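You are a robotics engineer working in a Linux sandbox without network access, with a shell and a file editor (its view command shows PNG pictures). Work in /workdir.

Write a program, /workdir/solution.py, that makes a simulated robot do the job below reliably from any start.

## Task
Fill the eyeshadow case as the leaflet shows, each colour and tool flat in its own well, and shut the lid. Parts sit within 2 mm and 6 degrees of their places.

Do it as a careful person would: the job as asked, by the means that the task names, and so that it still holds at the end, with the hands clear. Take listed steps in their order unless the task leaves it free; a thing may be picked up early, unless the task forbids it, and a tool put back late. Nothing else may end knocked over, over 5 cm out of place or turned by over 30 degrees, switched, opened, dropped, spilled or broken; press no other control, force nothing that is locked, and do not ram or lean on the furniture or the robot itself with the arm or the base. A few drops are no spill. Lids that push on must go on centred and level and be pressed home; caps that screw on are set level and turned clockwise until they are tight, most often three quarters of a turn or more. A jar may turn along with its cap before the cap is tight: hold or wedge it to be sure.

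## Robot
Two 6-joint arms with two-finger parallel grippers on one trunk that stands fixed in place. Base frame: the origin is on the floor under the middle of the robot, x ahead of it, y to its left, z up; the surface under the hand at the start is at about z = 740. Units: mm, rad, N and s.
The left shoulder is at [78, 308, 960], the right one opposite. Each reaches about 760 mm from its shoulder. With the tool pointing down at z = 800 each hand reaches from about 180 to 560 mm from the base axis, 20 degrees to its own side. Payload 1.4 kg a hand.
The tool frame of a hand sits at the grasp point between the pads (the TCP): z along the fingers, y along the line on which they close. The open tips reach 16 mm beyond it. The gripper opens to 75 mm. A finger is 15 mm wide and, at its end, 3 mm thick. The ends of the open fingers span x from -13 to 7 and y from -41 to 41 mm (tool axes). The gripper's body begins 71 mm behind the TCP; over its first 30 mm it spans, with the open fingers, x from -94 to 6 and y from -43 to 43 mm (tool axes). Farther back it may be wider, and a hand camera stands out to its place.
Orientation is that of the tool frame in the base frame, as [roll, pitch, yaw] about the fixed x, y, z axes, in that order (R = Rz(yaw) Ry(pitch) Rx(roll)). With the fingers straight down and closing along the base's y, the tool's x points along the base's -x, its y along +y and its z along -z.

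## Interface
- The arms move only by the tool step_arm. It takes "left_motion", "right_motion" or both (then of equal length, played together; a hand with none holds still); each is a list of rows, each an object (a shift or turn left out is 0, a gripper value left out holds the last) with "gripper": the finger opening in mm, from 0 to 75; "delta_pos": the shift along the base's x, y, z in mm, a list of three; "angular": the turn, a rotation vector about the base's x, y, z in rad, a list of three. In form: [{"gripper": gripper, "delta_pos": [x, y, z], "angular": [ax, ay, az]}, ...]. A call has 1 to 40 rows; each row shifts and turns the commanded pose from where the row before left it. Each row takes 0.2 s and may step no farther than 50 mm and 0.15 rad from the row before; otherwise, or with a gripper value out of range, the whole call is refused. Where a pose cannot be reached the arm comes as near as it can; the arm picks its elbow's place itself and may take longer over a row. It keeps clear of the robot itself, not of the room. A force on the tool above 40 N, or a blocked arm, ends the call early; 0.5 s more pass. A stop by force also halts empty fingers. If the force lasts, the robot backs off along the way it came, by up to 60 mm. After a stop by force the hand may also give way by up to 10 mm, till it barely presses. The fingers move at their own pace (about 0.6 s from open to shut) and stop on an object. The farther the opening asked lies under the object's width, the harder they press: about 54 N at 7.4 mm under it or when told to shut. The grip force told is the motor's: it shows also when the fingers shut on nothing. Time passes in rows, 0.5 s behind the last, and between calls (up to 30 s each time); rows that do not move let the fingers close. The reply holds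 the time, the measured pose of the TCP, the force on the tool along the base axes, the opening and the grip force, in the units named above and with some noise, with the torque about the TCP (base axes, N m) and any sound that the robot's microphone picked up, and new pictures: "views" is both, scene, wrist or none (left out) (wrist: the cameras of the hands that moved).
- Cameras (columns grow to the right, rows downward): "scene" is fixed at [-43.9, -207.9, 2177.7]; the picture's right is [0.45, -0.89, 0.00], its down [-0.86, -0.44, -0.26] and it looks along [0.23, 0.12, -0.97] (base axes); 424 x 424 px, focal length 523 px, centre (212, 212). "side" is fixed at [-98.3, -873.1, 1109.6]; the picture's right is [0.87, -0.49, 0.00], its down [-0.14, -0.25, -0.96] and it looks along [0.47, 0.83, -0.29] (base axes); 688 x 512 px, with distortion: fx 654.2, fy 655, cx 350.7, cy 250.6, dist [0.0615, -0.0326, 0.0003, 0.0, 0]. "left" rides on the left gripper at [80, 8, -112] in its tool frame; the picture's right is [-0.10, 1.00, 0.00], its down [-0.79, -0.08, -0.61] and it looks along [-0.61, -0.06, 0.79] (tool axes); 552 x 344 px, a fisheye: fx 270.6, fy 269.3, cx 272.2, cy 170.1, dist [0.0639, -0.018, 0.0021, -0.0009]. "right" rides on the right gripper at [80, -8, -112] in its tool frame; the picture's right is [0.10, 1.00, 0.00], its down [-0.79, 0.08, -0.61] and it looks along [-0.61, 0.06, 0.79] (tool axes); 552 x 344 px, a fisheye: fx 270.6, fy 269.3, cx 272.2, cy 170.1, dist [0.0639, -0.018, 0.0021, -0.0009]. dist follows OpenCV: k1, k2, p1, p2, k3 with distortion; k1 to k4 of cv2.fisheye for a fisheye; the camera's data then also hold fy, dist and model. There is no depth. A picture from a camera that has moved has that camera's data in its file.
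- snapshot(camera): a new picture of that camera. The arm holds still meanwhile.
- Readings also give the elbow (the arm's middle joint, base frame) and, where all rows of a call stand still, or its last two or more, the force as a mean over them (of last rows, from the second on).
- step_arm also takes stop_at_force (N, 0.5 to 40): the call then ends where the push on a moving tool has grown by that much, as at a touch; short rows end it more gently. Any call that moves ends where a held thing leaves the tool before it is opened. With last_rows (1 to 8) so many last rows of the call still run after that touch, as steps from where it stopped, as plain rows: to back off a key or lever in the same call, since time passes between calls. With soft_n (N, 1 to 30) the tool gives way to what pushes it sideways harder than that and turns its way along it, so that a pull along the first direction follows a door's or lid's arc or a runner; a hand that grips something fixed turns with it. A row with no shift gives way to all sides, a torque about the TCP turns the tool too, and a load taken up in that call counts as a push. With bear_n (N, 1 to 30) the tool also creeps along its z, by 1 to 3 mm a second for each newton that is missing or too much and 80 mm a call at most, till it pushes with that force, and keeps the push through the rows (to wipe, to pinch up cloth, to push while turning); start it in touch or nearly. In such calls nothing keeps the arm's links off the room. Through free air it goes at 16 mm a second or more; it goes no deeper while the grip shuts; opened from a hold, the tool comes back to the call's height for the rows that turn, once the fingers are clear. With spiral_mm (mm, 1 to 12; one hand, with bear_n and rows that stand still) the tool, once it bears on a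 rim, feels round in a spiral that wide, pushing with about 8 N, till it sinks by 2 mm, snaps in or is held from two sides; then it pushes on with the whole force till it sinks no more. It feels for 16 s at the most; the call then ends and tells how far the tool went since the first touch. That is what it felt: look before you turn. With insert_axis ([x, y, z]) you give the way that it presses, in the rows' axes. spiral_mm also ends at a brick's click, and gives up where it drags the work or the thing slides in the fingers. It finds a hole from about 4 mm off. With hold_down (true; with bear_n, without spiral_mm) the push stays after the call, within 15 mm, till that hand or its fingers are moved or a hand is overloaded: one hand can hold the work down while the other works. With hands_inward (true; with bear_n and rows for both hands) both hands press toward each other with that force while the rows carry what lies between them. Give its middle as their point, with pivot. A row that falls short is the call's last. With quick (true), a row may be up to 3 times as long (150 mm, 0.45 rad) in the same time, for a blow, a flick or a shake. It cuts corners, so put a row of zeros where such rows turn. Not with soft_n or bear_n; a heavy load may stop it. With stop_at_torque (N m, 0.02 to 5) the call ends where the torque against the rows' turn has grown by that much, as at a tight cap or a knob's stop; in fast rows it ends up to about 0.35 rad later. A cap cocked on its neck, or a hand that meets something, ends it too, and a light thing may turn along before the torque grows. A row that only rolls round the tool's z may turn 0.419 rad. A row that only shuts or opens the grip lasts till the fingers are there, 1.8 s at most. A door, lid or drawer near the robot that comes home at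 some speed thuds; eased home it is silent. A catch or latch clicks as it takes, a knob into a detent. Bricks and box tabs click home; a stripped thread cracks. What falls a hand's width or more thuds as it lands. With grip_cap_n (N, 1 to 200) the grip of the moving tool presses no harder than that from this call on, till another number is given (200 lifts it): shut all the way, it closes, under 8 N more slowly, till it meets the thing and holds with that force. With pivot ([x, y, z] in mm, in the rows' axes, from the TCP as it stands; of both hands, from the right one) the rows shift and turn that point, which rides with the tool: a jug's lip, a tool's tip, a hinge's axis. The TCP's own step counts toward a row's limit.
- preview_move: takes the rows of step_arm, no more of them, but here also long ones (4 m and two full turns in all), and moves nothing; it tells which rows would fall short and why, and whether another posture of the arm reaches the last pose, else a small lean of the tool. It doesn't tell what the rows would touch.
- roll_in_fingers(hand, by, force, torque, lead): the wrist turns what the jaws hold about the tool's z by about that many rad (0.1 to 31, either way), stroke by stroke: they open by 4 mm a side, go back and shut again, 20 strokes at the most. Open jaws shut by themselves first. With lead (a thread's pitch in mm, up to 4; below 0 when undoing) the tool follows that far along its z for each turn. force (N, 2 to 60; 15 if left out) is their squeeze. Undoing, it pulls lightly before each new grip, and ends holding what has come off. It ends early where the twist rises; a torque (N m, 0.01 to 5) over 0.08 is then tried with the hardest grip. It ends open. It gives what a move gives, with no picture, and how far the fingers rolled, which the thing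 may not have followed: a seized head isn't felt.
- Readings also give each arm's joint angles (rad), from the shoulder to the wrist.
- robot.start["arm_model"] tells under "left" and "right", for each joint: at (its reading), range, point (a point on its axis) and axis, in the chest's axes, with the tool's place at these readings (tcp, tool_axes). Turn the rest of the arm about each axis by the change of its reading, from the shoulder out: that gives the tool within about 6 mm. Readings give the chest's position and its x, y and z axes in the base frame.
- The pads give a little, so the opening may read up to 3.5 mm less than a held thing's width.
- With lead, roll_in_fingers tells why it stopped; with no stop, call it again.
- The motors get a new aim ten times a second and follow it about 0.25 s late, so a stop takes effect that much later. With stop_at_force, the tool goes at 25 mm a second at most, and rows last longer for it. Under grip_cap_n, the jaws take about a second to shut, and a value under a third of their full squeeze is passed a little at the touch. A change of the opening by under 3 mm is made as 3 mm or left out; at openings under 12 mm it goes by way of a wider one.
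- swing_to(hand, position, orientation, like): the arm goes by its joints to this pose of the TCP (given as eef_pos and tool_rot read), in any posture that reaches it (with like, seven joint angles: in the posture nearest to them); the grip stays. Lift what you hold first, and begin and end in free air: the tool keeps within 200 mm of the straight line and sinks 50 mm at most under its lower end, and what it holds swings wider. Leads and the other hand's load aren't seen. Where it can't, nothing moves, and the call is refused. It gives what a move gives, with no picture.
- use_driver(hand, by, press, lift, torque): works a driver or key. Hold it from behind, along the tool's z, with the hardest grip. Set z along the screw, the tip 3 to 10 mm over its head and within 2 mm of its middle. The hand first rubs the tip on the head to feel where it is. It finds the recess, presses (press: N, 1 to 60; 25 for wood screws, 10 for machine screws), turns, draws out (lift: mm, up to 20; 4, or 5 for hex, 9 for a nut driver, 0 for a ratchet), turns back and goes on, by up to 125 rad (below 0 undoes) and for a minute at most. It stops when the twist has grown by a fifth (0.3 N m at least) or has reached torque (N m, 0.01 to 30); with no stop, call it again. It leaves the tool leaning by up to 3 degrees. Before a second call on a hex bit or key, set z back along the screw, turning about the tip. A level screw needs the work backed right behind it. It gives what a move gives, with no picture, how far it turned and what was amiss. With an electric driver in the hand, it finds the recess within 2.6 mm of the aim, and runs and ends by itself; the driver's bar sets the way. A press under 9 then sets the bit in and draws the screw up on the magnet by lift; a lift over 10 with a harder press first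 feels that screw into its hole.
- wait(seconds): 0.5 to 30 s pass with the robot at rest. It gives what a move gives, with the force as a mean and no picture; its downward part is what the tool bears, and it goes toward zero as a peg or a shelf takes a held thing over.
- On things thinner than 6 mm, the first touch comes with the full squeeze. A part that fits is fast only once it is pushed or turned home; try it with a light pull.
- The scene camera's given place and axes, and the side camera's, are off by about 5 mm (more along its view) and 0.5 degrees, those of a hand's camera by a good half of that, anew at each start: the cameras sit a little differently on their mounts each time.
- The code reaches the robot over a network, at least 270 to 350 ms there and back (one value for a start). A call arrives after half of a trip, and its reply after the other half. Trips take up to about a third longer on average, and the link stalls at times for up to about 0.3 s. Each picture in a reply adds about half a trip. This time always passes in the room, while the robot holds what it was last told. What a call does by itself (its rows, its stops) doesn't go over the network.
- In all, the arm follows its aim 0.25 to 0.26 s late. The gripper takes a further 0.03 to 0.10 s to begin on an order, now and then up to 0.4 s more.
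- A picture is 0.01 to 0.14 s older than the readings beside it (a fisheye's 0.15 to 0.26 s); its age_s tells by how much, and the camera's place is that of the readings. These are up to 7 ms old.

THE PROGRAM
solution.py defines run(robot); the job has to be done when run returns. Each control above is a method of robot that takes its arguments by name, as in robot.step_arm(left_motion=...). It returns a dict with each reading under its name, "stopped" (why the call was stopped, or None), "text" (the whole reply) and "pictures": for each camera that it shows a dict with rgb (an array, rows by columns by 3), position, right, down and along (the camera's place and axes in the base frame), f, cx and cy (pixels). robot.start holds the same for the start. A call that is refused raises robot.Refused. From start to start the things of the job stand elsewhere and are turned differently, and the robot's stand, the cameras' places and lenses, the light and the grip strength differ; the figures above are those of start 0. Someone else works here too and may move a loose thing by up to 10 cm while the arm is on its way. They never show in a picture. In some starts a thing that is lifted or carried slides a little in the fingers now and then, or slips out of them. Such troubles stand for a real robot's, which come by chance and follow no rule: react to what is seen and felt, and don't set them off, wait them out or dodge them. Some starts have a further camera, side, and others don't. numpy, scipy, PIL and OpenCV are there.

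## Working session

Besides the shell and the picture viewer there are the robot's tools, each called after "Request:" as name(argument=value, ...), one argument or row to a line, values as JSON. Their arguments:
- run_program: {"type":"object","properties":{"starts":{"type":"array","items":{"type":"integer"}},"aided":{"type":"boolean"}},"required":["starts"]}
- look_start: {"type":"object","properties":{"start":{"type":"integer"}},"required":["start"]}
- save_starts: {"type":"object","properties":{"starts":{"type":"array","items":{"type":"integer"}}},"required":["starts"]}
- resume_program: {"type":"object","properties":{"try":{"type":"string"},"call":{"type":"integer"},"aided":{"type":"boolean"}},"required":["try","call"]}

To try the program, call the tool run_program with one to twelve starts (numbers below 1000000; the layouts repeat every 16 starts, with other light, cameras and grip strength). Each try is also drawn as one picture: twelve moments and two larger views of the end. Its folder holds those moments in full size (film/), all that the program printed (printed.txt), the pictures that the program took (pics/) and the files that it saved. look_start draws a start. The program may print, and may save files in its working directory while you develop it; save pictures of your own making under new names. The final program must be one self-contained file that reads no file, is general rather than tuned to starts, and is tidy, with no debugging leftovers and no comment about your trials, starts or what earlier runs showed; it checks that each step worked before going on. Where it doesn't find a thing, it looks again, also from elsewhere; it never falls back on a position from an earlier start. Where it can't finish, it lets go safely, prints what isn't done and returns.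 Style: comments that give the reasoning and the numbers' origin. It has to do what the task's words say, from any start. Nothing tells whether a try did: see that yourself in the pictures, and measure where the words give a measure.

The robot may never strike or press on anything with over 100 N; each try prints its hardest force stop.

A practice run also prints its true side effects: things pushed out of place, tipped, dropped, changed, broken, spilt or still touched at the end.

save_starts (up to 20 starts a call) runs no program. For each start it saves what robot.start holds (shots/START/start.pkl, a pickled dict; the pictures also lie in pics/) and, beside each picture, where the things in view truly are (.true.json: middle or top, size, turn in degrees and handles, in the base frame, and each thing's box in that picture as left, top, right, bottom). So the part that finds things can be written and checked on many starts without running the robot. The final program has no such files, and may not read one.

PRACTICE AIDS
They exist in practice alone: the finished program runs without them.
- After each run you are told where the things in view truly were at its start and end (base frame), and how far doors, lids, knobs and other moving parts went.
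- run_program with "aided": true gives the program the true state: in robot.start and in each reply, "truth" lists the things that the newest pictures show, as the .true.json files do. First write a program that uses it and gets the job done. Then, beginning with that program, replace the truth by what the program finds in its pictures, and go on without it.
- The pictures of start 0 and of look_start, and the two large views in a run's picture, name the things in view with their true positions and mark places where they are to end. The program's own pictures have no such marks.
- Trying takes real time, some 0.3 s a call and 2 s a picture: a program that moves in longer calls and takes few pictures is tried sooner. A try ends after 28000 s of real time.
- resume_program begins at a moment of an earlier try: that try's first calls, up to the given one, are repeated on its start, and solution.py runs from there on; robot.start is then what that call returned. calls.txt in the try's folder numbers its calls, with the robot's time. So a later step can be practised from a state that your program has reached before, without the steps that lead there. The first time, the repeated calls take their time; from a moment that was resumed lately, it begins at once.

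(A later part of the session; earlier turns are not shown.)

```bash
cd /workdir; cat dev/p9_job.py
```

```text
# ---------------------------------------------------------------- the job

SQUEEZE = 6.0  # mm under a thing's width: some 35 N
OVERSHOOT = 1.3  # mm by which the readings run on when the fingertips press on the ground
# The leaflet's steps: tools and deep pans, then round pans. Of these, the two that look like bare metal go first.
ORDER = sorted(WELL, key=lambda name: (SHAPE[name].round, name not in NEUTRAL))


class Job(Finder):
    """The steps of the job, each checked by a picture or a reading."""

    def __init__(self, robot):
        super().__init__(robot)
        self.held = None  # the grip on what is in the fingers
        self.missed = []  # tool poses that have been tried

    def spots(self, fit):
        """Free places on the board from which a thing can go on to its well."""
        return resting_places(self.room, self.arms, case.seat(fit.name)[0] if fit.name in WELL else fit.p, fit)

    def worn(self, arm, p, R):
        """A cost for a pose that has been tried in vain."""
        return 2.0 * sum(a is arm and np.linalg.norm(at - p) < 12 and np.linalg.norm(axes - R) < 0.4
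                         for a, at, axes in self.missed)

    def plan(self, fit, detour):
        """The best grip's cost, that grip, and whether it leads to the well or, costing `detour`, to the board.

        A detour of 0 means that the thing is only to be set aside.
        """
        spots = self.spots(fit)
        best = (np.inf, None, False)
        for arm in self.arms:
            after = {}
            for grip in sorted(grips(self.room, arm, fit), key=lambda g: g.cost):
                cost = grip.cost + 0.7 * (arm is not self.busy) + self.worn(arm, grip.p, grip.R)
                if cost > best[0]:
                    continue
                # A thing goes straight to its well only if its pose in the fingers can be measured.
                known = detour and grounded(fit) and fit.name in WELL and grip.in_sight(0.05)
                if grip.kind not in after:
                    ways = entries(self.room, grip, fit.name) if known else []
                    after[grip.kind] = (ways[0].cost if ways else np.inf, True)
                    if after[grip.kind][0] > detour and cost + detour < best[0]:
                        aside = lay_downs(self.room, grip, spots, landings(fit))
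                        after[grip.kind] = min(after[grip.kind], (aside[0][0] + detour if aside else np.inf, False))
                if cost + after[grip.kind][0] < best[0]:
                    best = (cost + after[grip.kind][0], grip, after[grip.kind][1])
        LOG('plan', fit.name, best[0], best[1] and (best[1].arm.name, best[1].kind, best[1].cost), best[2]) #DEV
        return best

    def hindrance(self, fit, detour, cost):
        """The loose thing that is most in the way, if a plan on a bare board would cost much less than this."""
        others, self.room.loose = self.room.loose, []
        least, grip, direct = self.plan(fit, detour)
        ways = entries(self.room, grip, fit.name)[:1] if direct else []
        self.room.loose = others
        if grip is None or least > cost - 3.5:
            return None
        hand = np.concatenate([finger_points(grip.width + fit.shape.slack), body_points(grip.width)])
        X = np.concatenate([p + hand @ R.T for p, R in [(grip.p, grip.R)] + [grip.tool(*way.pose()) for way in ways]])
        gaps = [(f.shape.distance(X, f.p, f.R).min(), f) for f in others if np.linalg.norm(f.p - fit.p) > 14]
        gap, other = min(gaps, key=lambda pair: pair[0], default=(np.inf, None))
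        return other if gap < 5 else None

    def clear_away(self, other):
        """Set aside a thing that is in the way, or find from near that it was only a gleam. False if it stays."""
        LOG('hindrance', other.name, other.p, other.doubt) #DEV
        fit = self.inspect([other])
        if fit is None or fit.doubt > 4:
            self.forget((fit or other).p)
            return True
        cost, grip, _ = self.plan(fit, 0)
        if cost > 12 or not self.take(grip, fit, False):
            return False
        self.put_down(fit, fit.name)
        return True

    def shove(self, fit):
        """Push a thing that lies too far off toward the robot. False if there is no way to."""
        for arm in self.arms:
            arm.errors = arm.learnt.copy()
        for _ in range(3):
            ways = [(cost + self.worn(arm, p, R), arm, p, end, R)
                    for arm in self.arms for cost, p, end, R in shoves(self.room, arm, fit)]
            cost, arm, p, end, R = min(ways, key=lambda way: way[0], default=(np.inf,) * 5)
            if cost == np.inf:
                return False
            LOG('shove', cost, fit.p, p, end, R[:, 2], R[:, 1], arm.joints(p, R)[1]) #DEV
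            if not self.travel(arm, p + 24 * UP, R, 0):
                continue
            # At full stretch the arm is up to a centimetre off, and may turn out to be short. The picture tells.
            spread = np.array([8, 8, 0.1, 1, 1, 5])
            now = follow(self.look(arm), fit.shape, fit.p, fit.R, (18, 10, 6, 3.5, 2.5), spread, support=0.58)
            LOG('shove sight', now and (now.p - fit.p, now.grow, now.support)) #DEV
            if now:
                arm.shift(now.p - fit.p)
            if arm.effort(p, R) < np.inf:
                break
        self.missed.append((arm, p, R))
        if self.settle(arm, p, R, beyond=1.0) is not None:
            self.scrape(arm, p, end, R)
        LOG('shoved', arm.pose()[0] - end) #DEV
        self.glide(arm, arm.pose()[0] - 8 * unit(end - p) + 28 * UP, R)
        return True

    def sight(self, view, grip, fit):
        """Correct a thing's pose by a picture from the gripping hand, which shares its errors. False if it is gone."""
        (at, axes), shape = grip.found, grip.shape
        if not shape.tool and unit(view.p - at) @ axes[:, 2] < STEEP + 0.03 or not view.shows(view.pixel(at), 12):
            LOG('blind') #DEV
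            return True
        # The outline's size tells the height less well than the ground does.
        spread = np.array([5, 5, 0.1, 1, 1, 5]) if fit.flat else np.array([4, 4, 0.7, 3, 3, 3])
        now = follow(view, shape, at, axes, (10, 6, 3.5, 2.5), spread, support=0.58)
        if now is None or not may_be(now, fit.name) and now.doubt < 3:
            LOG('gone', now and now.name) #DEV
            return False
        turned = turn_of(now.R @ axes.T)
        LOG('sight', at, now.p - at, np.degrees(turned), now.support, now.grow) #DEV
        grip.found = now.p, turn(turned * UP * (not shape.round) if fit.flat else turned) @ axes
        return True

    def reach_round(self, grip, fit, view, touch, deep):
        """Lower the open fingers round a thing, seen in this view, till it is well between their pads.

        Away from the case the arm knows its height only within 5 mm, so it may first `touch` the ground.
        A thing that is not yet meant for its well is held best if the fingers stay that `deep`.
        """
        arm, bias = grip.arm, np.zeros(3)
        # Reaching out, the elbow creeps upward, which takes up to 6 mm from a move down.
        creep = 8 * max(0, grip.R[:, 2] @ heading(arm.bearing(grip.p)))

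        def goal(low):
            p, R = grip.tool(*grip.found)
            return p - low * tip_height(p, R, arm.width) * UP, R

        for attempt in range(5):
            low = touch or deep
            p, R = goal(low)
            miss = self.settle(arm, p + bias, R, beyond=7 + creep if touch else (3 + creep / 3) * deep)
            if miss is None:
                return False
            bias -= 0.5 * (miss + bias) * [1, 1, not low]
            if miss[2] > 8 and attempt:
                return False
            if touch:
                # If it stops that much too early, a finger stands on something.
                touch = miss[2] > 5 + 2 * attempt
                LOG('touch', miss) #DEV
                if not touch:
                    # A wrong height has also shifted what the camera saw aslant.
                    arm.errors[2] += miss[2] + OVERSHOOT
                    arm.place(view)
                    self.sight(view, grip, fit)
                if (not self.sight(self.look(arm), grip, fit) or attempt) and touch:
                    return False
            p, R = goal(deep)
            miss = (arm.pose()[0] - p) @ turn(UP * np.arctan2(-R[0, 1], R[1, 1])) + UP * OVERSHOOT * deep
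            LOG('round it', miss) #DEV
            allowed = [2.5 - 0.5 * deep, 4, 1.2 if grounded(fit) and not deep else 2]
            if not touch and (np.abs(miss) < allowed).all() and low == deep:
                return True
        return (np.abs(miss) < [3.5, 4.5, 2]).all()

    def take(self, grip, fit, direct):
        """Close the fingers on a thing and lift it. False if it has moved away, or is not held."""
        arm, shape, (at, axes) = grip.arm, grip.shape, grip.found
        arm.errors = arm.learnt.copy()
        self.missed.append((arm, grip.p, grip.R))
        jutting = shape.hull(at, axes)[:, 2].max() - (grip.p + TIP * grip.R[:, 2])[2]
        back = unit(UP - grip.R[:, 2]) * max(24, jutting + 14)
        # On a slanting hand the camera hangs low, and has to be raised to see a pan's face.
        eye = grip.p + back + grip.R @ arm.mount()[0]
        lift = next((h * UP for h in range(0, 81, 20)
                     if shape.tool or unit(eye + h * UP - at) @ axes[:, 2] > STEEP + 0.12), 0 * UP)
        if not self.travel(arm, grip.p + back + lift, grip.R, grip.width + shape.slack):
            return False
        view = self.look(arm)
        on_case = case.distance(fit.p) < 0 and self.trim(arm, view)
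        if not self.sight(view, grip, fit):
            self.note(view, fit.p, 130)
            return False
        if lift.any():
            self.glide(arm, grip.tool(*grip.found)[0] + back, grip.R)
        touch = grounded(fit) and not on_case
        if not self.reach_round(grip, fit, view, touch, touch and not direct):
            self.glide(arm, grip.p + back, grip.R)
            return False
        self.grip(arm, grip.width - SQUEEZE)
        LOG('closed', arm.width, arm.squeeze) #DEV
        self.held = grip
        if self.holding():
            grip.hold(*grip.found, *arm.pose())
            self.feel(self.look(arm), np.array([3, 3, 0.2, 5, 5, 2]))
            self.glide(arm, arm.pose()[0] + back, grip.R)
        if not self.holding():
            LOG('NOT HELD', arm.width) #DEV
            self.let_go(shape.slack, back)
            return False
        self.forget(fit.p)
        self.carried.add(fit.name)
        return True

    def holding(self):
        """The pads give, so that the opening reads up to 3.5 mm under the width; empty, they shut by SQUEEZE."""
        return bool(self.held) and -4.2 < self.held.arm.width - self.held.width < 2.5 and self.held.arm.squeeze > 4

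    def let_go(self, slack, away):
        """Open the fingers by `slack` beyond the thing's width, and move off."""
        arm = self.held.arm
        p, R = arm.pose()
        self.grip(arm, self.held.width + slack)
        self.held = None
        self.glide(arm, p + away, R)

    def feel(self, view, spread):
        """Measure how the thing sits in the fingers. The pads centre it and square it to themselves."""
        grip, shape = self.held, self.held.shape
        normal = unit(grip.axes[:, 2] * [1, 0, 1])
        long = unit(np.cross(np.cross(normal, grip.axes[:, 0]), normal))
        if not shape.round:
            long = np.array([0, np.sign(long[1]), 0]) if abs(long[1]) > 0.7 else unit(long * [1, 0, 1])
        p, R = grip.arm.pose()
        at, axes = p + R @ (grip.at * [1, 0, 1]), R @ np.c_[long, np.cross(normal, long), normal]
        grip.hold(at, axes, p, R)
        fit = grip.in_sight() and follow(view, shape, at, axes, (10, 6, 3.5, 2.5), spread, support=0.58)
        if fit:
            grip.hold(fit.p, fit.R, p, R)
            LOG('held', grip.at, grip.axes[:, 2], 'moved', fit.p - at, np.degrees(turn_of(fit.R @ axes.T)), 'grow', fit.grow, fit.support) #DEV
        else: #DEV
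            LOG('not felt', fit) #DEV

    def slide_in(self, entry, name):
        """Dip the held thing into its well and draw it to the wall. False if it does not get there."""
        grip, arm, bias, beyond = self.held, self.held.arm, np.zeros(3), 2.0

        def off():
            """From where it should end: the least and the most way onward to the walls, aside and up."""
            # A picture tells depth least well; what seems to be under the well's floor is nearer to the camera.
            (at, axes), eye = grip.thing(), arm.camera(arm.q)[0]
            sunk = max(0, WELL_Z - grip.shape.hull(at, axes)[:, 2].min())
            d = (at + sunk * (eye - at) / (eye - at)[2] - entry.pose()[0]) @ case.R
            LOG('   off', entry.walls @ d, d @ np.cross(UP, entry.ahead), d[2], 'sunk', sunk, np.degrees(turn_of(grip.thing()[1] @ entry.pose()[1].T)), 'tips', tip_height(*arm.pose(), grip.width)) #DEV
            return (entry.walls @ d).min(), (entry.walls @ d).max(), abs(d @ np.cross(UP, entry.ahead)), d[2]

        drawn = 0
        for _ in range(5):
            p, R = grip.tool(*entry.pose(SHORT))
            miss = self.settle(arm, p + bias, R, beyond)
            if miss is None or not self.holding():
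                return False
            bias -= 0.5 * (miss + bias) * [1, 1, 0]
            least, most, aside, up = off()
            if least < -8.5 or most > 0.5 or aside > 2.5 or up > 2.2:
                beyond = min(beyond + 0.7 * max(up, 0), 7)
                continue
            # Under load the links give, so that the readings run ahead: a picture has to tell how far it has come.
            for pull in (2.5, 3.5, 4.5):
                (at, axes), before = grip.thing(), least
                self.drag(arm, at - HEIGHT * axes[:, 2], (entry.pose(-1.5)[0] - at) * [1, 1, 0], 1.2, pull)
                off() #DEV
                view = self.look(arm)
                if not self.holding():
                    return False
                if self.trim(arm, view, name):
                    self.feel(view, np.array([1, 1, 0.5, 4, 4, 2]))
                least, most, aside, up = off()
                # It is at the wall, or so near and so firmly stopped that the rest is the picture's error.
                if least > -0.3 or least > -2 and least < before + 0.4 and pull > 3:
                    break
            drawn += 1
            if least > -1 - 1.5 * drawn and most < 2 + drawn and aside < 2 + 0.5 * drawn:
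                return True
        return False

    def insert(self, name):
        """Carry the held thing to its well and leave it there. False if it is lost or does not go in."""
        grip, arm = self.held, self.held.arm
        for _ in range(3):
            ways = entries(self.room, grip, name)
            if not ways:
                return False
            p, R = grip.tool(*ways[0].pose(SHORT))
            if not self.travel(arm, p + 17 * UP, R) and self.holding():
                continue
            view = self.holding() and self.look(arm)
            if not self.holding():
                return False
            if not self.trim(arm, view, name):
                self.find_case(arm)
                continue
            # What slides in the fingers slides mostly down.
            self.feel(view, np.array([0.7, 0.7, 2, 5, 5, 2]))
            ways[0].suit(grip)
            LOG('entry', name, ways[0].cost, ways[0].headroom, ways[0].ahead, np.degrees(np.arccos(ways[0].axes[2, 2]))) #DEV
            if self.slide_in(ways[0], name):
                self.let_go(10, 26 * UP)
                return True
            if not self.holding():
                return False
        return False

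    def put_down(self, fit, name):
        """Set the held thing on a free spot of the board, face up if the hand can turn that far."""
        grip, arm = self.held, self.held.arm
        self.glide(arm, arm.pose()[0] + UP * max(0, 32 - arm.pose()[0][2]), arm.pose()[1])
        fit.flat = False
        ways = lay_downs(self.room, grip, self.spots(fit), landings(fit), most=80)
        if not ways:
            raise Stuck(f"there is no room to set the {fit.name} down")
        _, at, axes = ways[0]
        p, R = grip.tool(at, axes)
        LOG('put down', at, axes[:, 2], ways[0][0]) #DEV
        self.travel(arm, p + 24 * UP, R)
        if self.holding():
            self.settle(arm, p, R, beyond=4.0)
            self.expect(fit, name, *grip.thing())
        self.let_go(12, 34 * unit(UP - arm.pose()[1][:, 2]))

    def release(self):
        """Set down what is held right where the hand is."""
        if self.held:
            p, R = self.held.arm.pose()
            X = np.concatenate([p + finger_points(self.held.width) @ R.T, self.held.shape.hull(*self.held.thing())])
            self.settle(self.held.arm, p - UP * (X[:, 2] - ground(X)).min(), R, beyond=2.0)
            self.let_go(12, 34 * UP)

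    def fill(self, name):
        """Bring one thing into its well. Each pass begins with a fresh look, whatever became of the last."""
        last, detour = np.array([60, 240 if SHAPE[name].round else -260, BOARD_Z]), 6.0
        for _ in range(10):
            fit = self.find(name, last)
            last = fit.p
            # What looks like metal while it leans may well be the white or the grey: laid flat, it will show.
            if name in NEUTRAL and 0.26 < fit.tilt < 1.3:
                fit.name = name
            LOG('found', fit.name, fit.p, fit.R[:, 2], fit.floor, fit.flat, fit.doubt) #DEV
            if np.linalg.norm(fit.p - case.seat(name)[0]) < 3 and self.sits(self.busy, fit.sights[-1].view, name):
                return
            cost, grip, direct = self.plan(fit, detour)
            for _ in range(4):
                other = cost > 4.5 and self.hindrance(fit, detour, cost)
                if not other or not self.clear_away(other):
                    break
                cost, grip, direct = self.plan(fit, detour)
            if (grip is None or grip.cost > 3) and fit.flat and self.shove(fit):
                continue
            if grip is None:
                raise Stuck(f"no hand can take the {name}")
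            if not self.take(grip, fit, direct):
                continue
            if direct and self.insert(name):
                if self.sits(grip.arm, self.look(grip.arm), name):
                    return
                LOG('NOT SEATED', name) #DEV
                last = case.seat(name)[0]
                continue
            if self.holding():
                detour += 6 * grounded(fit)
                self.put_down(fit, name)
            else:
                LOG('LOST', grip.arm.pose()[0], grip.arm.width) #DEV
                self.let_go(grip.shape.slack, 20 * UP)
            last = grip.arm.pose()[0] * [1, 1, 0]
            self.note(self.look(grip.arm), last, 60)
        raise Stuck(f"the {name} does not go into its well")

    def check(self):
        """Look once more at each well that counts as filled: later work may have disturbed it."""
        view = None
        for name in sorted(self.room.filled, key=lambda name: WELL[name][1]):
            seat = case.seat(name)[0]
            near = view is not None and np.linalg.norm(view.p - seat) <= 215
            if not near or not seated(self.trim(self.busy, view, name), name):
                view = self.look_at(self.nearer_arm(seat), seat, 160, opening=75)
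            self.room.filled.remove(name)
            self.sits(self.busy, view, name)
            if name not in self.room.filled: LOG('CHECK FAILED', name) #DEV

    def raise_lid(self, arm):
        """Take the lid's side between open fingers and swing it till it leans forward, where its hinge holds it."""
        out, way = case.R[:, 1] * arm.side, sweep(arm)[1]
        p, R = way[0]
        if self.travel(arm, p - 45 * R[:, 2] + 20 * out, R, STRADDLE) and self.glide(arm, p, R):
            LOG('straddles', arm.pose()[0] - p, self.reply[arm.name + '_contact_force']) #DEV
            if globals().get('LIDPICS'): self.look(arm) #DEV
            self.send(arm, arm.paced([arm.nearest(*pose) for pose in way[1:]], 12), still=2, learn=0)
        LOG('swept', arm.pose()[0] - way[-1][0], self.reply[arm.name + '_contact_force']) #DEV
        # The rubber pad would drag lid and case along, so it first backs off the lid.
        p, R = arm.pose()
        self.glide(arm, p + 22 * case.R[:, 0], R, 8)
        LOG('backed', arm.pose()[0] - p, self.reply[arm.name + '_contact_force']) #DEV
        if globals().get('LIDPICS'): self.look(arm) #DEV
        self.glide(arm, p + 22 * case.R[:, 0] + 50 * out + 15 * UP, R, 10)

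    def press_lid(self, arm):
        """Follow the lid down with shut fingers and press it home. They come down where no pan or tool is under it."""
        def over(angle, lift=0.0):
            # While the lid is high, a slanting hand only clears its edge if the tips are near that edge.
            radial = (135 + 12 * np.sin(angle)) * np.array([-np.cos(angle), 0, np.sin(angle)])
            tip = case.pose(HINGE + radial + [0, 42.3 * arm.side, lift], SEATED)[0]
            poses = [tool_axes(arm.bearing(tip), rad(pitch)) for pitch in range(65, -1, -5)]
            return min(((tip - TIP * R[:, 2], R) for R in poses), key=lambda pose: arm.effort(*pose))

        arm.opening, behind = 0.0, rad(104)
        p, R = over(behind, 55)
        approach = [(np.r_[arm.pose()[0][:2], p[2]], R), (p, R), over(behind)]
        self.send(arm, arm.paced([arm.nearest(*pose) for pose in approach], 35), still=1)
        arc = [over(angle) for angle in np.linspace(behind, rad(8), 12)[1:]]
        self.send(arm, arm.paced([arm.nearest(*pose) for pose in arc], 10), still=1, learn=0)
        # The arm gives 2.5 mm for each newton, so this presses with some 12 N.
        p, R = over(0.0)
        self.send(arm, arm.paced([arm.nearest(p - 25 * UP, R)], 5), still=2, learn=0)
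        height = (arm.pose()[0] + TIP * arm.pose()[1][:, 2])[2]
        LOG('pressed', height, self.clicked, self.reply[arm.name + '_contact_force']) #DEV
        self.glide(arm, p + 45 * UP, R)
        return height

    def shut(self):
        """Work the lid till it has clicked home, or bears the fingertips at its shut height of 10 mm."""
        self.clicked = False
        for arm in sorted(self.arms, key=lambda arm: sweep(arm)[0]) * 2:
            arm.errors = arm.learnt.copy()
            if not self.trim(arm, self.look_at(arm, case.pose([0, 60 * arm.side, 0], SEATED)[0], 200, opening=60)):
                self.find_case(arm)
            self.raise_lid(arm)
            if 7.5 < self.press_lid(arm) < 13 or self.clicked:
                self.room.lid_open = False
                return

    def do(self):
        """Fill all wells and shut the lid. What will not go in at first may do so once the board is emptier."""
        self.set_up()
        for _ in range(3):
            for name in ORDER:
                try:
                    if name not in self.room.filled:
                        self.fill(name)
                        LOG('DONE', name) #DEV
                except (Stuck, self.robot.Refused) as why:
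                    print(f"The {name} has to wait: {why}.")
                    LOG('FAILED', name, why) #DEV
                    self.release()
            self.check()
            if len(self.room.filled) == len(WELL):
                self.shut()
                return

    def report(self):
        missing = [name for name in ORDER if not self.room or name not in self.room.filled]
        if missing:
            return "Not done: the lid is open, and these are not in their wells: " + ", ".join(missing) + "."
        return "Not done: the lid is not shut." if self.room.lid_open else "The case is filled and shut."


def run(robot):
    job = Job(robot)
    try:
        job.do()
    except (Stuck, robot.Refused) as why:
        print(f"Stopped: {why}.")
        job.release()
    if job.busy:
        job.park(job.busy)
    print(job.report())
```

```bash
cd /workdir; cat dev/p2_model.py; cat dev/lib.py; cat dev/t_or.py; cat dev/t_trim.py
```

```text
# ---------------------------------------------------------------- the things, as measured in the hand cameras

# Places count from the middle of the case's top as it stands at first: x toward the hinge, y to the left.
CASE = np.array([80.4, 134.75])  # half sizes
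BOARD = np.array([[-109.5, -342.3], [218.5, 342.3]])  # corners
WELL_Z, REST_Z, BOARD_Z, TABLE_Z = -3.8, -2.3, -7.6, -19.6
RESTS = np.array([[75.0, -259.0], [189.0, -215.0]])  # corners of the patch with the tools' two rows of wooden rests
HEIGHT = 9.0  # of pans and tools alike
LEAFLET, LEAN = (424.0, 304.0), rad(60)


def outside(xy, low, high):
    """Distance of points from a rectangle, below zero inside it."""
    d = np.maximum(low - xy[..., :2], xy[..., :2] - high)
    return np.minimum(d.max(-1), 0) + np.linalg.norm(np.maximum(d, 0), axis=-1)


class Case:
    """Where the case stands. It is light and lies loose on the board, so a push may shift it."""

    def __init__(self):
        self.p, self.R = np.zeros(3), np.eye(3)

    def local(self, X):
        return (X - self.p) @ self.R

    def pose(self, p, R):
        """A pose that is given relative to the case."""
        return self.p + self.R @ p, self.R @ R

    def distance(self, X):
        return outside(self.local(X), -CASE, CASE)

    def seat(self, name):
        return self.pose(WELL[name], SEATED)

    def sinks(self, X):
        """Whether all these points lie over one well, give or take 1.5 mm."""
        X = self.local(np.atleast_2d(X)) * [1, 1, 0] + UP * (WELL_Z + HEIGHT / 2)
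        return any(SHAPE[name].distance(X, WELL[name], SEATED).max() < 2.4 for name in WELL)


case = Case()


def ground(X, grow=0.0):
    """Height of case, board or table under points, with their edges moved out by `grow`."""
    return np.where(case.distance(X) < grow, 0.0, np.where(outside(X, *BOARD) < grow, BOARD_Z, TABLE_Z))


def rim_outline(half):
    """A circle or a rectangle with these half sizes, but for its corners."""
    if half[0] == half[1]:
        out = np.array([heading(a) for a in np.arange(48) * np.pi / 24])
        return np.stack([out * half[0], np.cross(UP, out), out], 1)
    sides = []
    for axis in (0, 1):
        for sign in (-1, 1):
            out, run = sign * np.eye(3)[axis], np.eye(3)[1 - axis] * (half[1 - axis] - 2)
            sides.append(trace(out * half[axis] - run, out * half[axis] + run, out, 10 + 8 * axis))
    return np.concatenate(sides)


class Shape:
    """A pan: its size, the outline of the powder, which ends `rim` short of that, and the outline of its well."""

    tool = False
    slack = 15.0  # on their way down the fingers are so much wider than the thing
    bare = 3.2  # so much of it is left below the fingertips, to go into the well

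    def __init__(self, size, rim, well):
        self.round = size[0] == size[1]
        self.half = np.array(size) / 2
        self.moments = (self.half - rim) / (2 if self.round else np.sqrt(3))
        self.edge, self.well = rim_outline(self.half - rim), rim_outline(np.array(well) / 2)[::2]
        square = np.array([[x, y, 0] for x in (-1, 0, 1) for y in (-1, 0, 1) if x or y])
        self.corners = (self.edge[::2, 2] if self.round else square) * [*self.half, 0]

    def distance(self, X, p, R):
        """Distance of points from a pan whose face has this pose."""
        local = (X - p) @ R
        side = (np.hypot(local[..., 0], local[..., 1]) - self.half[0] if self.round
                else outside(local, -self.half, self.half))
        return np.maximum(side, np.abs(local[..., 2] + HEIGHT / 2) - HEIGHT / 2)

    def hull(self, p, R):
        """Points round the top and the bottom of a pan whose face has this pose."""
        return p + np.concatenate([self.corners, self.corners - HEIGHT * UP]) @ R.T


class Stick(Shape):
    """A tool: a round handle and a tip, posed like a long pan that just encloses it, with x toward the tip.

    `handle` gives the radius along the handle, and `tint` the weights of red, green and blue that set it off
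    from the board, the case, the wood and its own tip.
    """
    tool = True
    slack, bare = 13.0, 0.5

    def __init__(self, handle, tint):
        super().__init__((72.5, HEIGHT), 0, (74.3, 11.2))
        self.stations, self.radii = np.array(handle, float).T
        self.tint = np.array(tint, np.float32)

    def outline(self, eye):
        """The handle's sides and ends as seen from a place, all in the tool's own frame."""
        x, axis = np.eye(3)[0], -UP * HEIGHT / 2
        toward = unit((eye - axis) * [0, 1, 1])
        aside = np.cross(x, toward)
        rows = [[axis + s * x + way * aside * np.interp(s, self.stations, self.radii), x, way * aside]
                for way in (-1, 1) for s in np.linspace(self.stations[0] + 2, self.stations[-1] - 2, 16)]
        # The butt shows the far half of its rim to an eye behind it; the tip hides the far half of the other end.
        for k, way, half in ((0, -1, np.sign(eye[0] - self.stations[0])), (-1, 1, 1)):
            for a in np.linspace(-0.55, 0.55, 5):
                out = half * toward * np.cos(a) + aside * np.sin(a)
                rows.append([axis + self.stations[k] * x + self.radii[k] * out, np.cross(x, out), way * x])
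        return np.array(rows)

    def tinge(self, view):
        """A picture in which the handle has about 1 and grey things 0, whatever the shade."""
        tinge = (view.rgb / view.board) @ self.tint / (view.grey / view.board.mean() + 0.5)
        return cv2.GaussianBlur(tinge, (0, 0), 0.8)


ROUND, DEEP = Shape((27, 27), 0.6, (28.86, 28.86)), Shape((49, 28), 0.65, (51.0, 29.7))
TOOLS = {"applicator": Stick([(-36.4, 4.65), (13, 4.75), (19.7, 3.3)], (2.7, -4.5, 1.8)),
         "brush": Stick([(-36.3, 4.2), (10, 4.3), (25, 3.6)], (-1.4, 5.2, -3.8)),
         "pencil": Stick([(-36.3, 4.1), (19.5, 4.1)], (-2.6, 0, 2.6))}

# The leaflet's view from above, row by row from the hinge and from left to right: each row's shape, x and pitch,
# and each powder's red, green and blue as multiples of the board's grey.
ROWS = [(DEEP, 55.2, 63.45, {"pearl": (1.45, 1.38, 1.27), "champagne": (1.3, 1.07, 0.78), "rose": (1.37, 0.97, 0.98),
                             "bronze": (1.0, 0.62, 0.41)}),
        (ROUND, 11.95, 42.3, {"white": (1.5, 1.49, 1.48), "yellow": (1.42, 1.19, 0.24), "orange": (1.5, 0.76, 0.28),
                              "red": (1.2, 0.27, 0.3), "pink": (1.52, 0.87, 1.14), "purple": (0.68, 0.38, 0.97)}),
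        (ROUND, -31.3, 42.3, {"green": (0.47, 0.91, 0.39), "teal": (0.19, 0.93, 0.95), "blue": (0.32, 0.55, 1.15),
                              "grey": (0.84, 0.85, 0.91), "brown": (0.68, 0.44, 0.28), "black": (0.22, 0.21, 0.22)})]
SHAPE = {name: shape for shape, _, _, row in ROWS for name in row} | TOOLS
COLOUR = {name: np.array(colour) for *_, row in ROWS for name, colour in row.items()}
# The leaflet's second step puts in the tools, in the front row with their tips to the right, and the deep pans.
WELL = {name: np.array([x, pitch * ((len(row) - 1) / 2 - k), WELL_Z + HEIGHT])
        for _, x, pitch, row in [(None, -66.0, 84.6, TOOLS), *ROWS] for k, name in enumerate(row)}
SEATED = turn([0, 0, -np.pi / 2])
NEUTRAL = ("white", "grey")
# What else has a pan's outline: the bare metal of one that lies face down, and an empty well.
OTHERS = {"metal": np.array([1.0, 0.98, 0.95]), "well": np.array([0.36, 0.35, 0.36])}


def case_outline(camera):
    """The dark case against the board: a wall that faces the camera shows its foot, the others their top."""
    sides = []
    for axis in (0, 1):
        for sign in (-1, 1):
            out, run = sign * np.eye(3)[axis], np.eye(3)[1 - axis] * (CASE[1 - axis] - 10)
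            middle = out * CASE[axis] + UP * BOARD_Z * (camera @ out > CASE[axis])
            sides.append(trace(middle - run, middle + run, out, int(CASE[1 - axis] / 2.5)))
    return np.concatenate(sides)


def well_outline(camera, name):
    """An empty well's rim, where the shaded wall under it faces the camera."""
    edge = placed(SHAPE[name].well, WELL[name] * [1, 1, 0], SEATED)
    return edge[(unit(camera - edge[:, 0]) * edge[:, 2]).sum(1) < -0.3]


def frame_outline(corners, count):
    """The edges of a flat four-cornered thing."""
    corners = np.array(corners, float)
    return np.concatenate([trace(a, b, unit((a + b) / 2 - corners.mean(0)), count)
                           for a, b in zip(corners, np.roll(corners, -1, 0))])


def find_station(picture):
    """From the scene camera: the case's place and yaw in the base frame, the leaflet's in the case's, a score."""
    view = View(picture)
    view.p[2] -= 740 - TABLE_Z
    tint = 100 * (view.rgb[..., 0] - view.rgb[..., 2]) / (view.grey + 10)
    # Board and leaflet are grey and white on a table of warm wood.
    warmth = cv2.GaussianBlur(np.maximum(tint - np.percentile(tint, 10), 0) + 5, (0, 0), 0.8)
    (x0, y0), (x1, y1) = BOARD
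    board = frame_outline([[x, y, BOARD_Z] for x, y in ((x0, y0), (x1, y0), (x1, y1), (x0, y1))], 9)
    outlines = [(view.grey, case_outline(np.zeros(3))[::6]), (warmth, board)]
    p, yaw, _ = match(view, outlines, around(450, 230, 12), around(0, 360, 12), around(0, 0.5, 0.07), 12)
    p, yaw, score = match(view, outlines, around(p[0], 16, 2), around(p[1], 16, 2), around(yaw, 0.07, 0.01), 4)
    back = turn([0, 0, -yaw])
    view.p, view.R = back @ (view.p - p), back @ view.R
    top = LEAFLET[1] * np.array([np.cos(LEAN), 0, np.sin(LEAN)])
    sheet = np.array([[0, -1, 0], [0, 1, 0], [0, 1, 0], [0, -1, 0]]) * LEAFLET[0] / 2 + [0 * top, 0 * top, top, top]
    outlines = [(warmth, frame_outline(sheet + UP * TABLE_Z, 12))]
    at, turned, _ = match(view, outlines, around(270, 60, 8), around(0, 120, 8), around(0, 0.4, 0.04), 10)
    at, turned, _ = match(view, outlines, around(at[0], 12, 2), around(at[1], 12, 2), around(turned, 0.05, 0.01), 4)
    return p + UP * (740 - TABLE_Z), yaw, (at, turned), score


def finger_corners(width, side):
    """Corners of one finger in the tool frame: the tip's three, its back's knee and heel, the pad's heel."""
    corners = [[6.15, 0, 14.4], [6.15, 2.8, 14.4], [-4.3, 0, 14.4], [6.35, 7.47, -12.8], [6.5, 20.7, -45],
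               [-53.9, 2.5, -40]]
    return (np.array(corners) + [0, width / 2, 0]) * [1, side, 1]


def finger_outline(width):
    lines = []
    for side in (-1, 1):
        inner, outer, rear, knee, heel, pad = finger_corners(width, side)
        lines += [trace(inner, outer, UP, 7)[2:5], trace(outer, knee, [0, side, 0], 12)[1:],
                  trace(knee, heel, [0, side, 0], 16), trace(rear - [0, 0.8 * side, 0], pad, [0, -side, 0], 26)[5:]]
    return np.concatenate(lines)
import glob,os,pickle,sys,time
HERE=os.path.dirname(os.path.abspath(__file__))
SRC=''.join(open(f).read() for f in sorted(glob.glob(HERE+'/p[0-9]_*.py')))
SRC+=open(HERE+'/devtail.py').read()
open('/tmp/sol.py','w').write(SRC)
exec(compile(SRC,'/tmp/sol.py','exec'))
from mont import mont
np.set_printoptions(suppress=True,precision=2,linewidth=220)
def gam(rgb,s=1,g=.65): return cv2.resize((255*(np.clip(rgb,0,255)/255)**g).astype('u1'),None,fx=s,fy=s,interpolation=cv2.INTER_CUBIC)
def dots(im,uv,s=1,c=(0,255,0),r=1):
    for q in np.reshape(uv,(-1,2)):
        if np.abs(q).max()<5000: cv2.circle(im,tuple(np.round((q+.5)*s-.5).astype(int).tolist()),r,c,-1)
    return im
def loadviews():
    O=pickle.load(open(HERE+'/views.pkl','rb')); out={}
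    for k,(o,e,V) in O.items():
        out[k]=[]
        for d in V:
            v=View.__new__(View); v.__dict__.update(d); v.rgb=v.rgb.astype('f4'); v.grey=v.rgb.mean(2); out[k].append(v)
    return out
def ortho(V,z,x0,x1,y0,y1,res):
    X,Y=np.meshgrid(np.arange(x1,x0,-res),np.arange(y1,y0,-res),indexing='ij'); P=np.stack([X,Y,X*0+z],-1); im=np.zeros(P.shape,'f4'); best=np.full(X.shape,1e9)
    for v in V:
        uv=v.pixel(P); d=np.linalg.norm(P-v.p,axis=-1)**2/(v.p[2]-z); ok=v.shows(uv,8)&(d<best)&(np.linalg.norm(uv-v.c,axis=-1)<290); im[ok]=v.sample(v.rgb,uv)[ok]; best[ok]=d[ok]
    return im
def grid(im,x1,y1,res,step=50,c=(255,0,0)):
    for x in range(int(x1//step*step),int(x1-im.shape[0]*res),-step):
        cv2.putText(im,str(x),(2,int((x1-x)/res)-2),0,.4,c)
        for y in range(int(y1//step*step),int(y1-im.shape[1]*res),-step): cv2.drawMarker(im,(int(round((y1-y)/res)),int(round((x1-x)/res))),c,0,7)
    for y in range(int(y1//step*step),int(y1-im.shape[1]*res),-step): cv2.putText(im,str(y),(int((y1-y)/res),12),0,.4,c)
    return im
def loadrun(d):
    """views of a run by call, with arms"""
    from PIL import Image
    d='/workdir/runs/'+d; r=pickle.load(open(d+'/rec.pkl','rb'))
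    arms={h:Arm(h,r['start']) for h in HANDS}
    fs=sorted([f for f in os.listdir(d+'/pics') if f.endswith(('left.png','right.png')) and not f.startswith('000')],key=lambda f:int(f.split('_')[0]))
    if len(fs)!=len(r['views']):
        import json
        keep=[]; k=0
        for v in r['views']:
            while np.abs(np.array(json.load(open(d+'/pics/'+fs[k][:-3]+'json'))['position'])-v['meta']['position']).max()>1e-3: k+=1
            keep.append(fs[k]); k+=1
        fs=keep
    for a in arms.values(): a.origin,a.yaw=r['origin'],r['yaw']; a.learnt=r['learnt'].get(a.name,a.learnt); a.errors=a.learnt.copy()
    idx={v['call']:(v,f) for v,f in zip(r['views'],fs)}
    def get(call,learnt=True):
        v,f=idx[call]; a=arms[v['hand']]; a.errors=a.learnt.copy() if learnt else v['errors'].copy()
        a.q=v['q']; a.width=v['width']; a.board=v['board']
        w=View(dict(v['meta'],rgb=np.array(Image.open(d+'/pics/'+f).convert('RGB')))); w.q,w.width,w.board,w.call=v['q'],v['width'],v['board'],call
        a.place(w); case.p,case.R=v.get('case',(np.zeros(3),np.eye(3))); return a,w
    return r,get,list(idx)
def well_dots():
    out=[]
    for n,w in WELL.items():
        if SHAPE[n].round: out+=[w*[1,1,0]+14.43*heading(a) for a in np.arange(24)*np.pi/12]
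        else: out+=[w*[1,1,0]+[x,y,0] for x in (-14.85,14.85) for y in np.linspace(-25.5,25.5,9)]+[w*[1,1,0]+[x,y,0] for y in (-25.5,25.5) for x in np.linspace(-14.85,14.85,7)]
    return np.array(out)
from lib import *
r,get,calls=loadrun('038_start122'); P=np.array([-125.5,171.5,-6.])
for c in (256,401,403,407,409,411,413,415,417,442,444,450):
    a,v=get(c,False); u=v.pixel(P); col=np.median(v.sample(v.rgb,u+np.array([[0,0],[2,0],[-2,0],[0,2],[0,-2]])),0)
    ps=[uv for uv in patches(v) if np.linalg.norm(uv.mean(0)-u)<12]
    m=misfits(ROUND,col/v.board,1.2)
    f=[x[0] for x in find_pans(v,P,40) if np.linalg.norm(x[0].p-P)<20]
    print(c,'rgb',col,'board',v.board,'rel',col/v.board,'patches',len(ps),[(n,round(float(x),1)) for n,x in sorted(m.items(),key=lambda i:i[1])[:2]],[(g.name,g.p.round(),round(float(g.doubt),1)) for g in f],'dist',np.linalg.norm(v.p-P).round())
from lib import *
run=sys.argv[1]; r,get,calls=loadrun(run); ims=[]
print({h:e.round(1) for h,e in r['learnt'].items()})
for c in calls:
    if c<int(sys.argv[2]): continue
    a,v=get(c)
    if np.linalg.norm(v.on_level(v.c,0)[:2])>150 or v.p[2]>230: continue
    out=[]
    for k in range(2):
        if k: a.trim(v)
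        f=follow(v,DEEP,WELL['rose'],turn([0,0,-np.pi/2]),(7,3,2.5),np.array([3,3,3,10,10,4]),0.4,WELL_Z) if v.shows(v.pixel(WELL['rose']),25) else None
        out.append(f and (f.p-WELL['rose'])[:2])
    if out[1] is None: continue
    print(c,a.name,v.p.round(),out,(a.errors-a.learnt)[:9])
    if abs(out[1][0])>2.2 and len(ims)<4 and (not ims or c>last+60):
        last=c; im=gam(v.rgb,1.3); dots(im,v.pixel(case_outline(v.p)[:,0]),1.3,(255,0,0)); dots(im,find_steps(v,case_outline(v.p),2.5)[1],1.3); dots(im,v.pixel(well_dots()),1.3,(0,255,255),0); cv2.putText(im,str(c),(2,12),0,.45,(0,255,0)); ims.append(im)
    if len(ims)==4: break
cv2.imwrite('/workdir/v/trim.png',np.vstack([np.hstack(ims[:2]),np.hstack(ims[2:])])[...,::-1])
```

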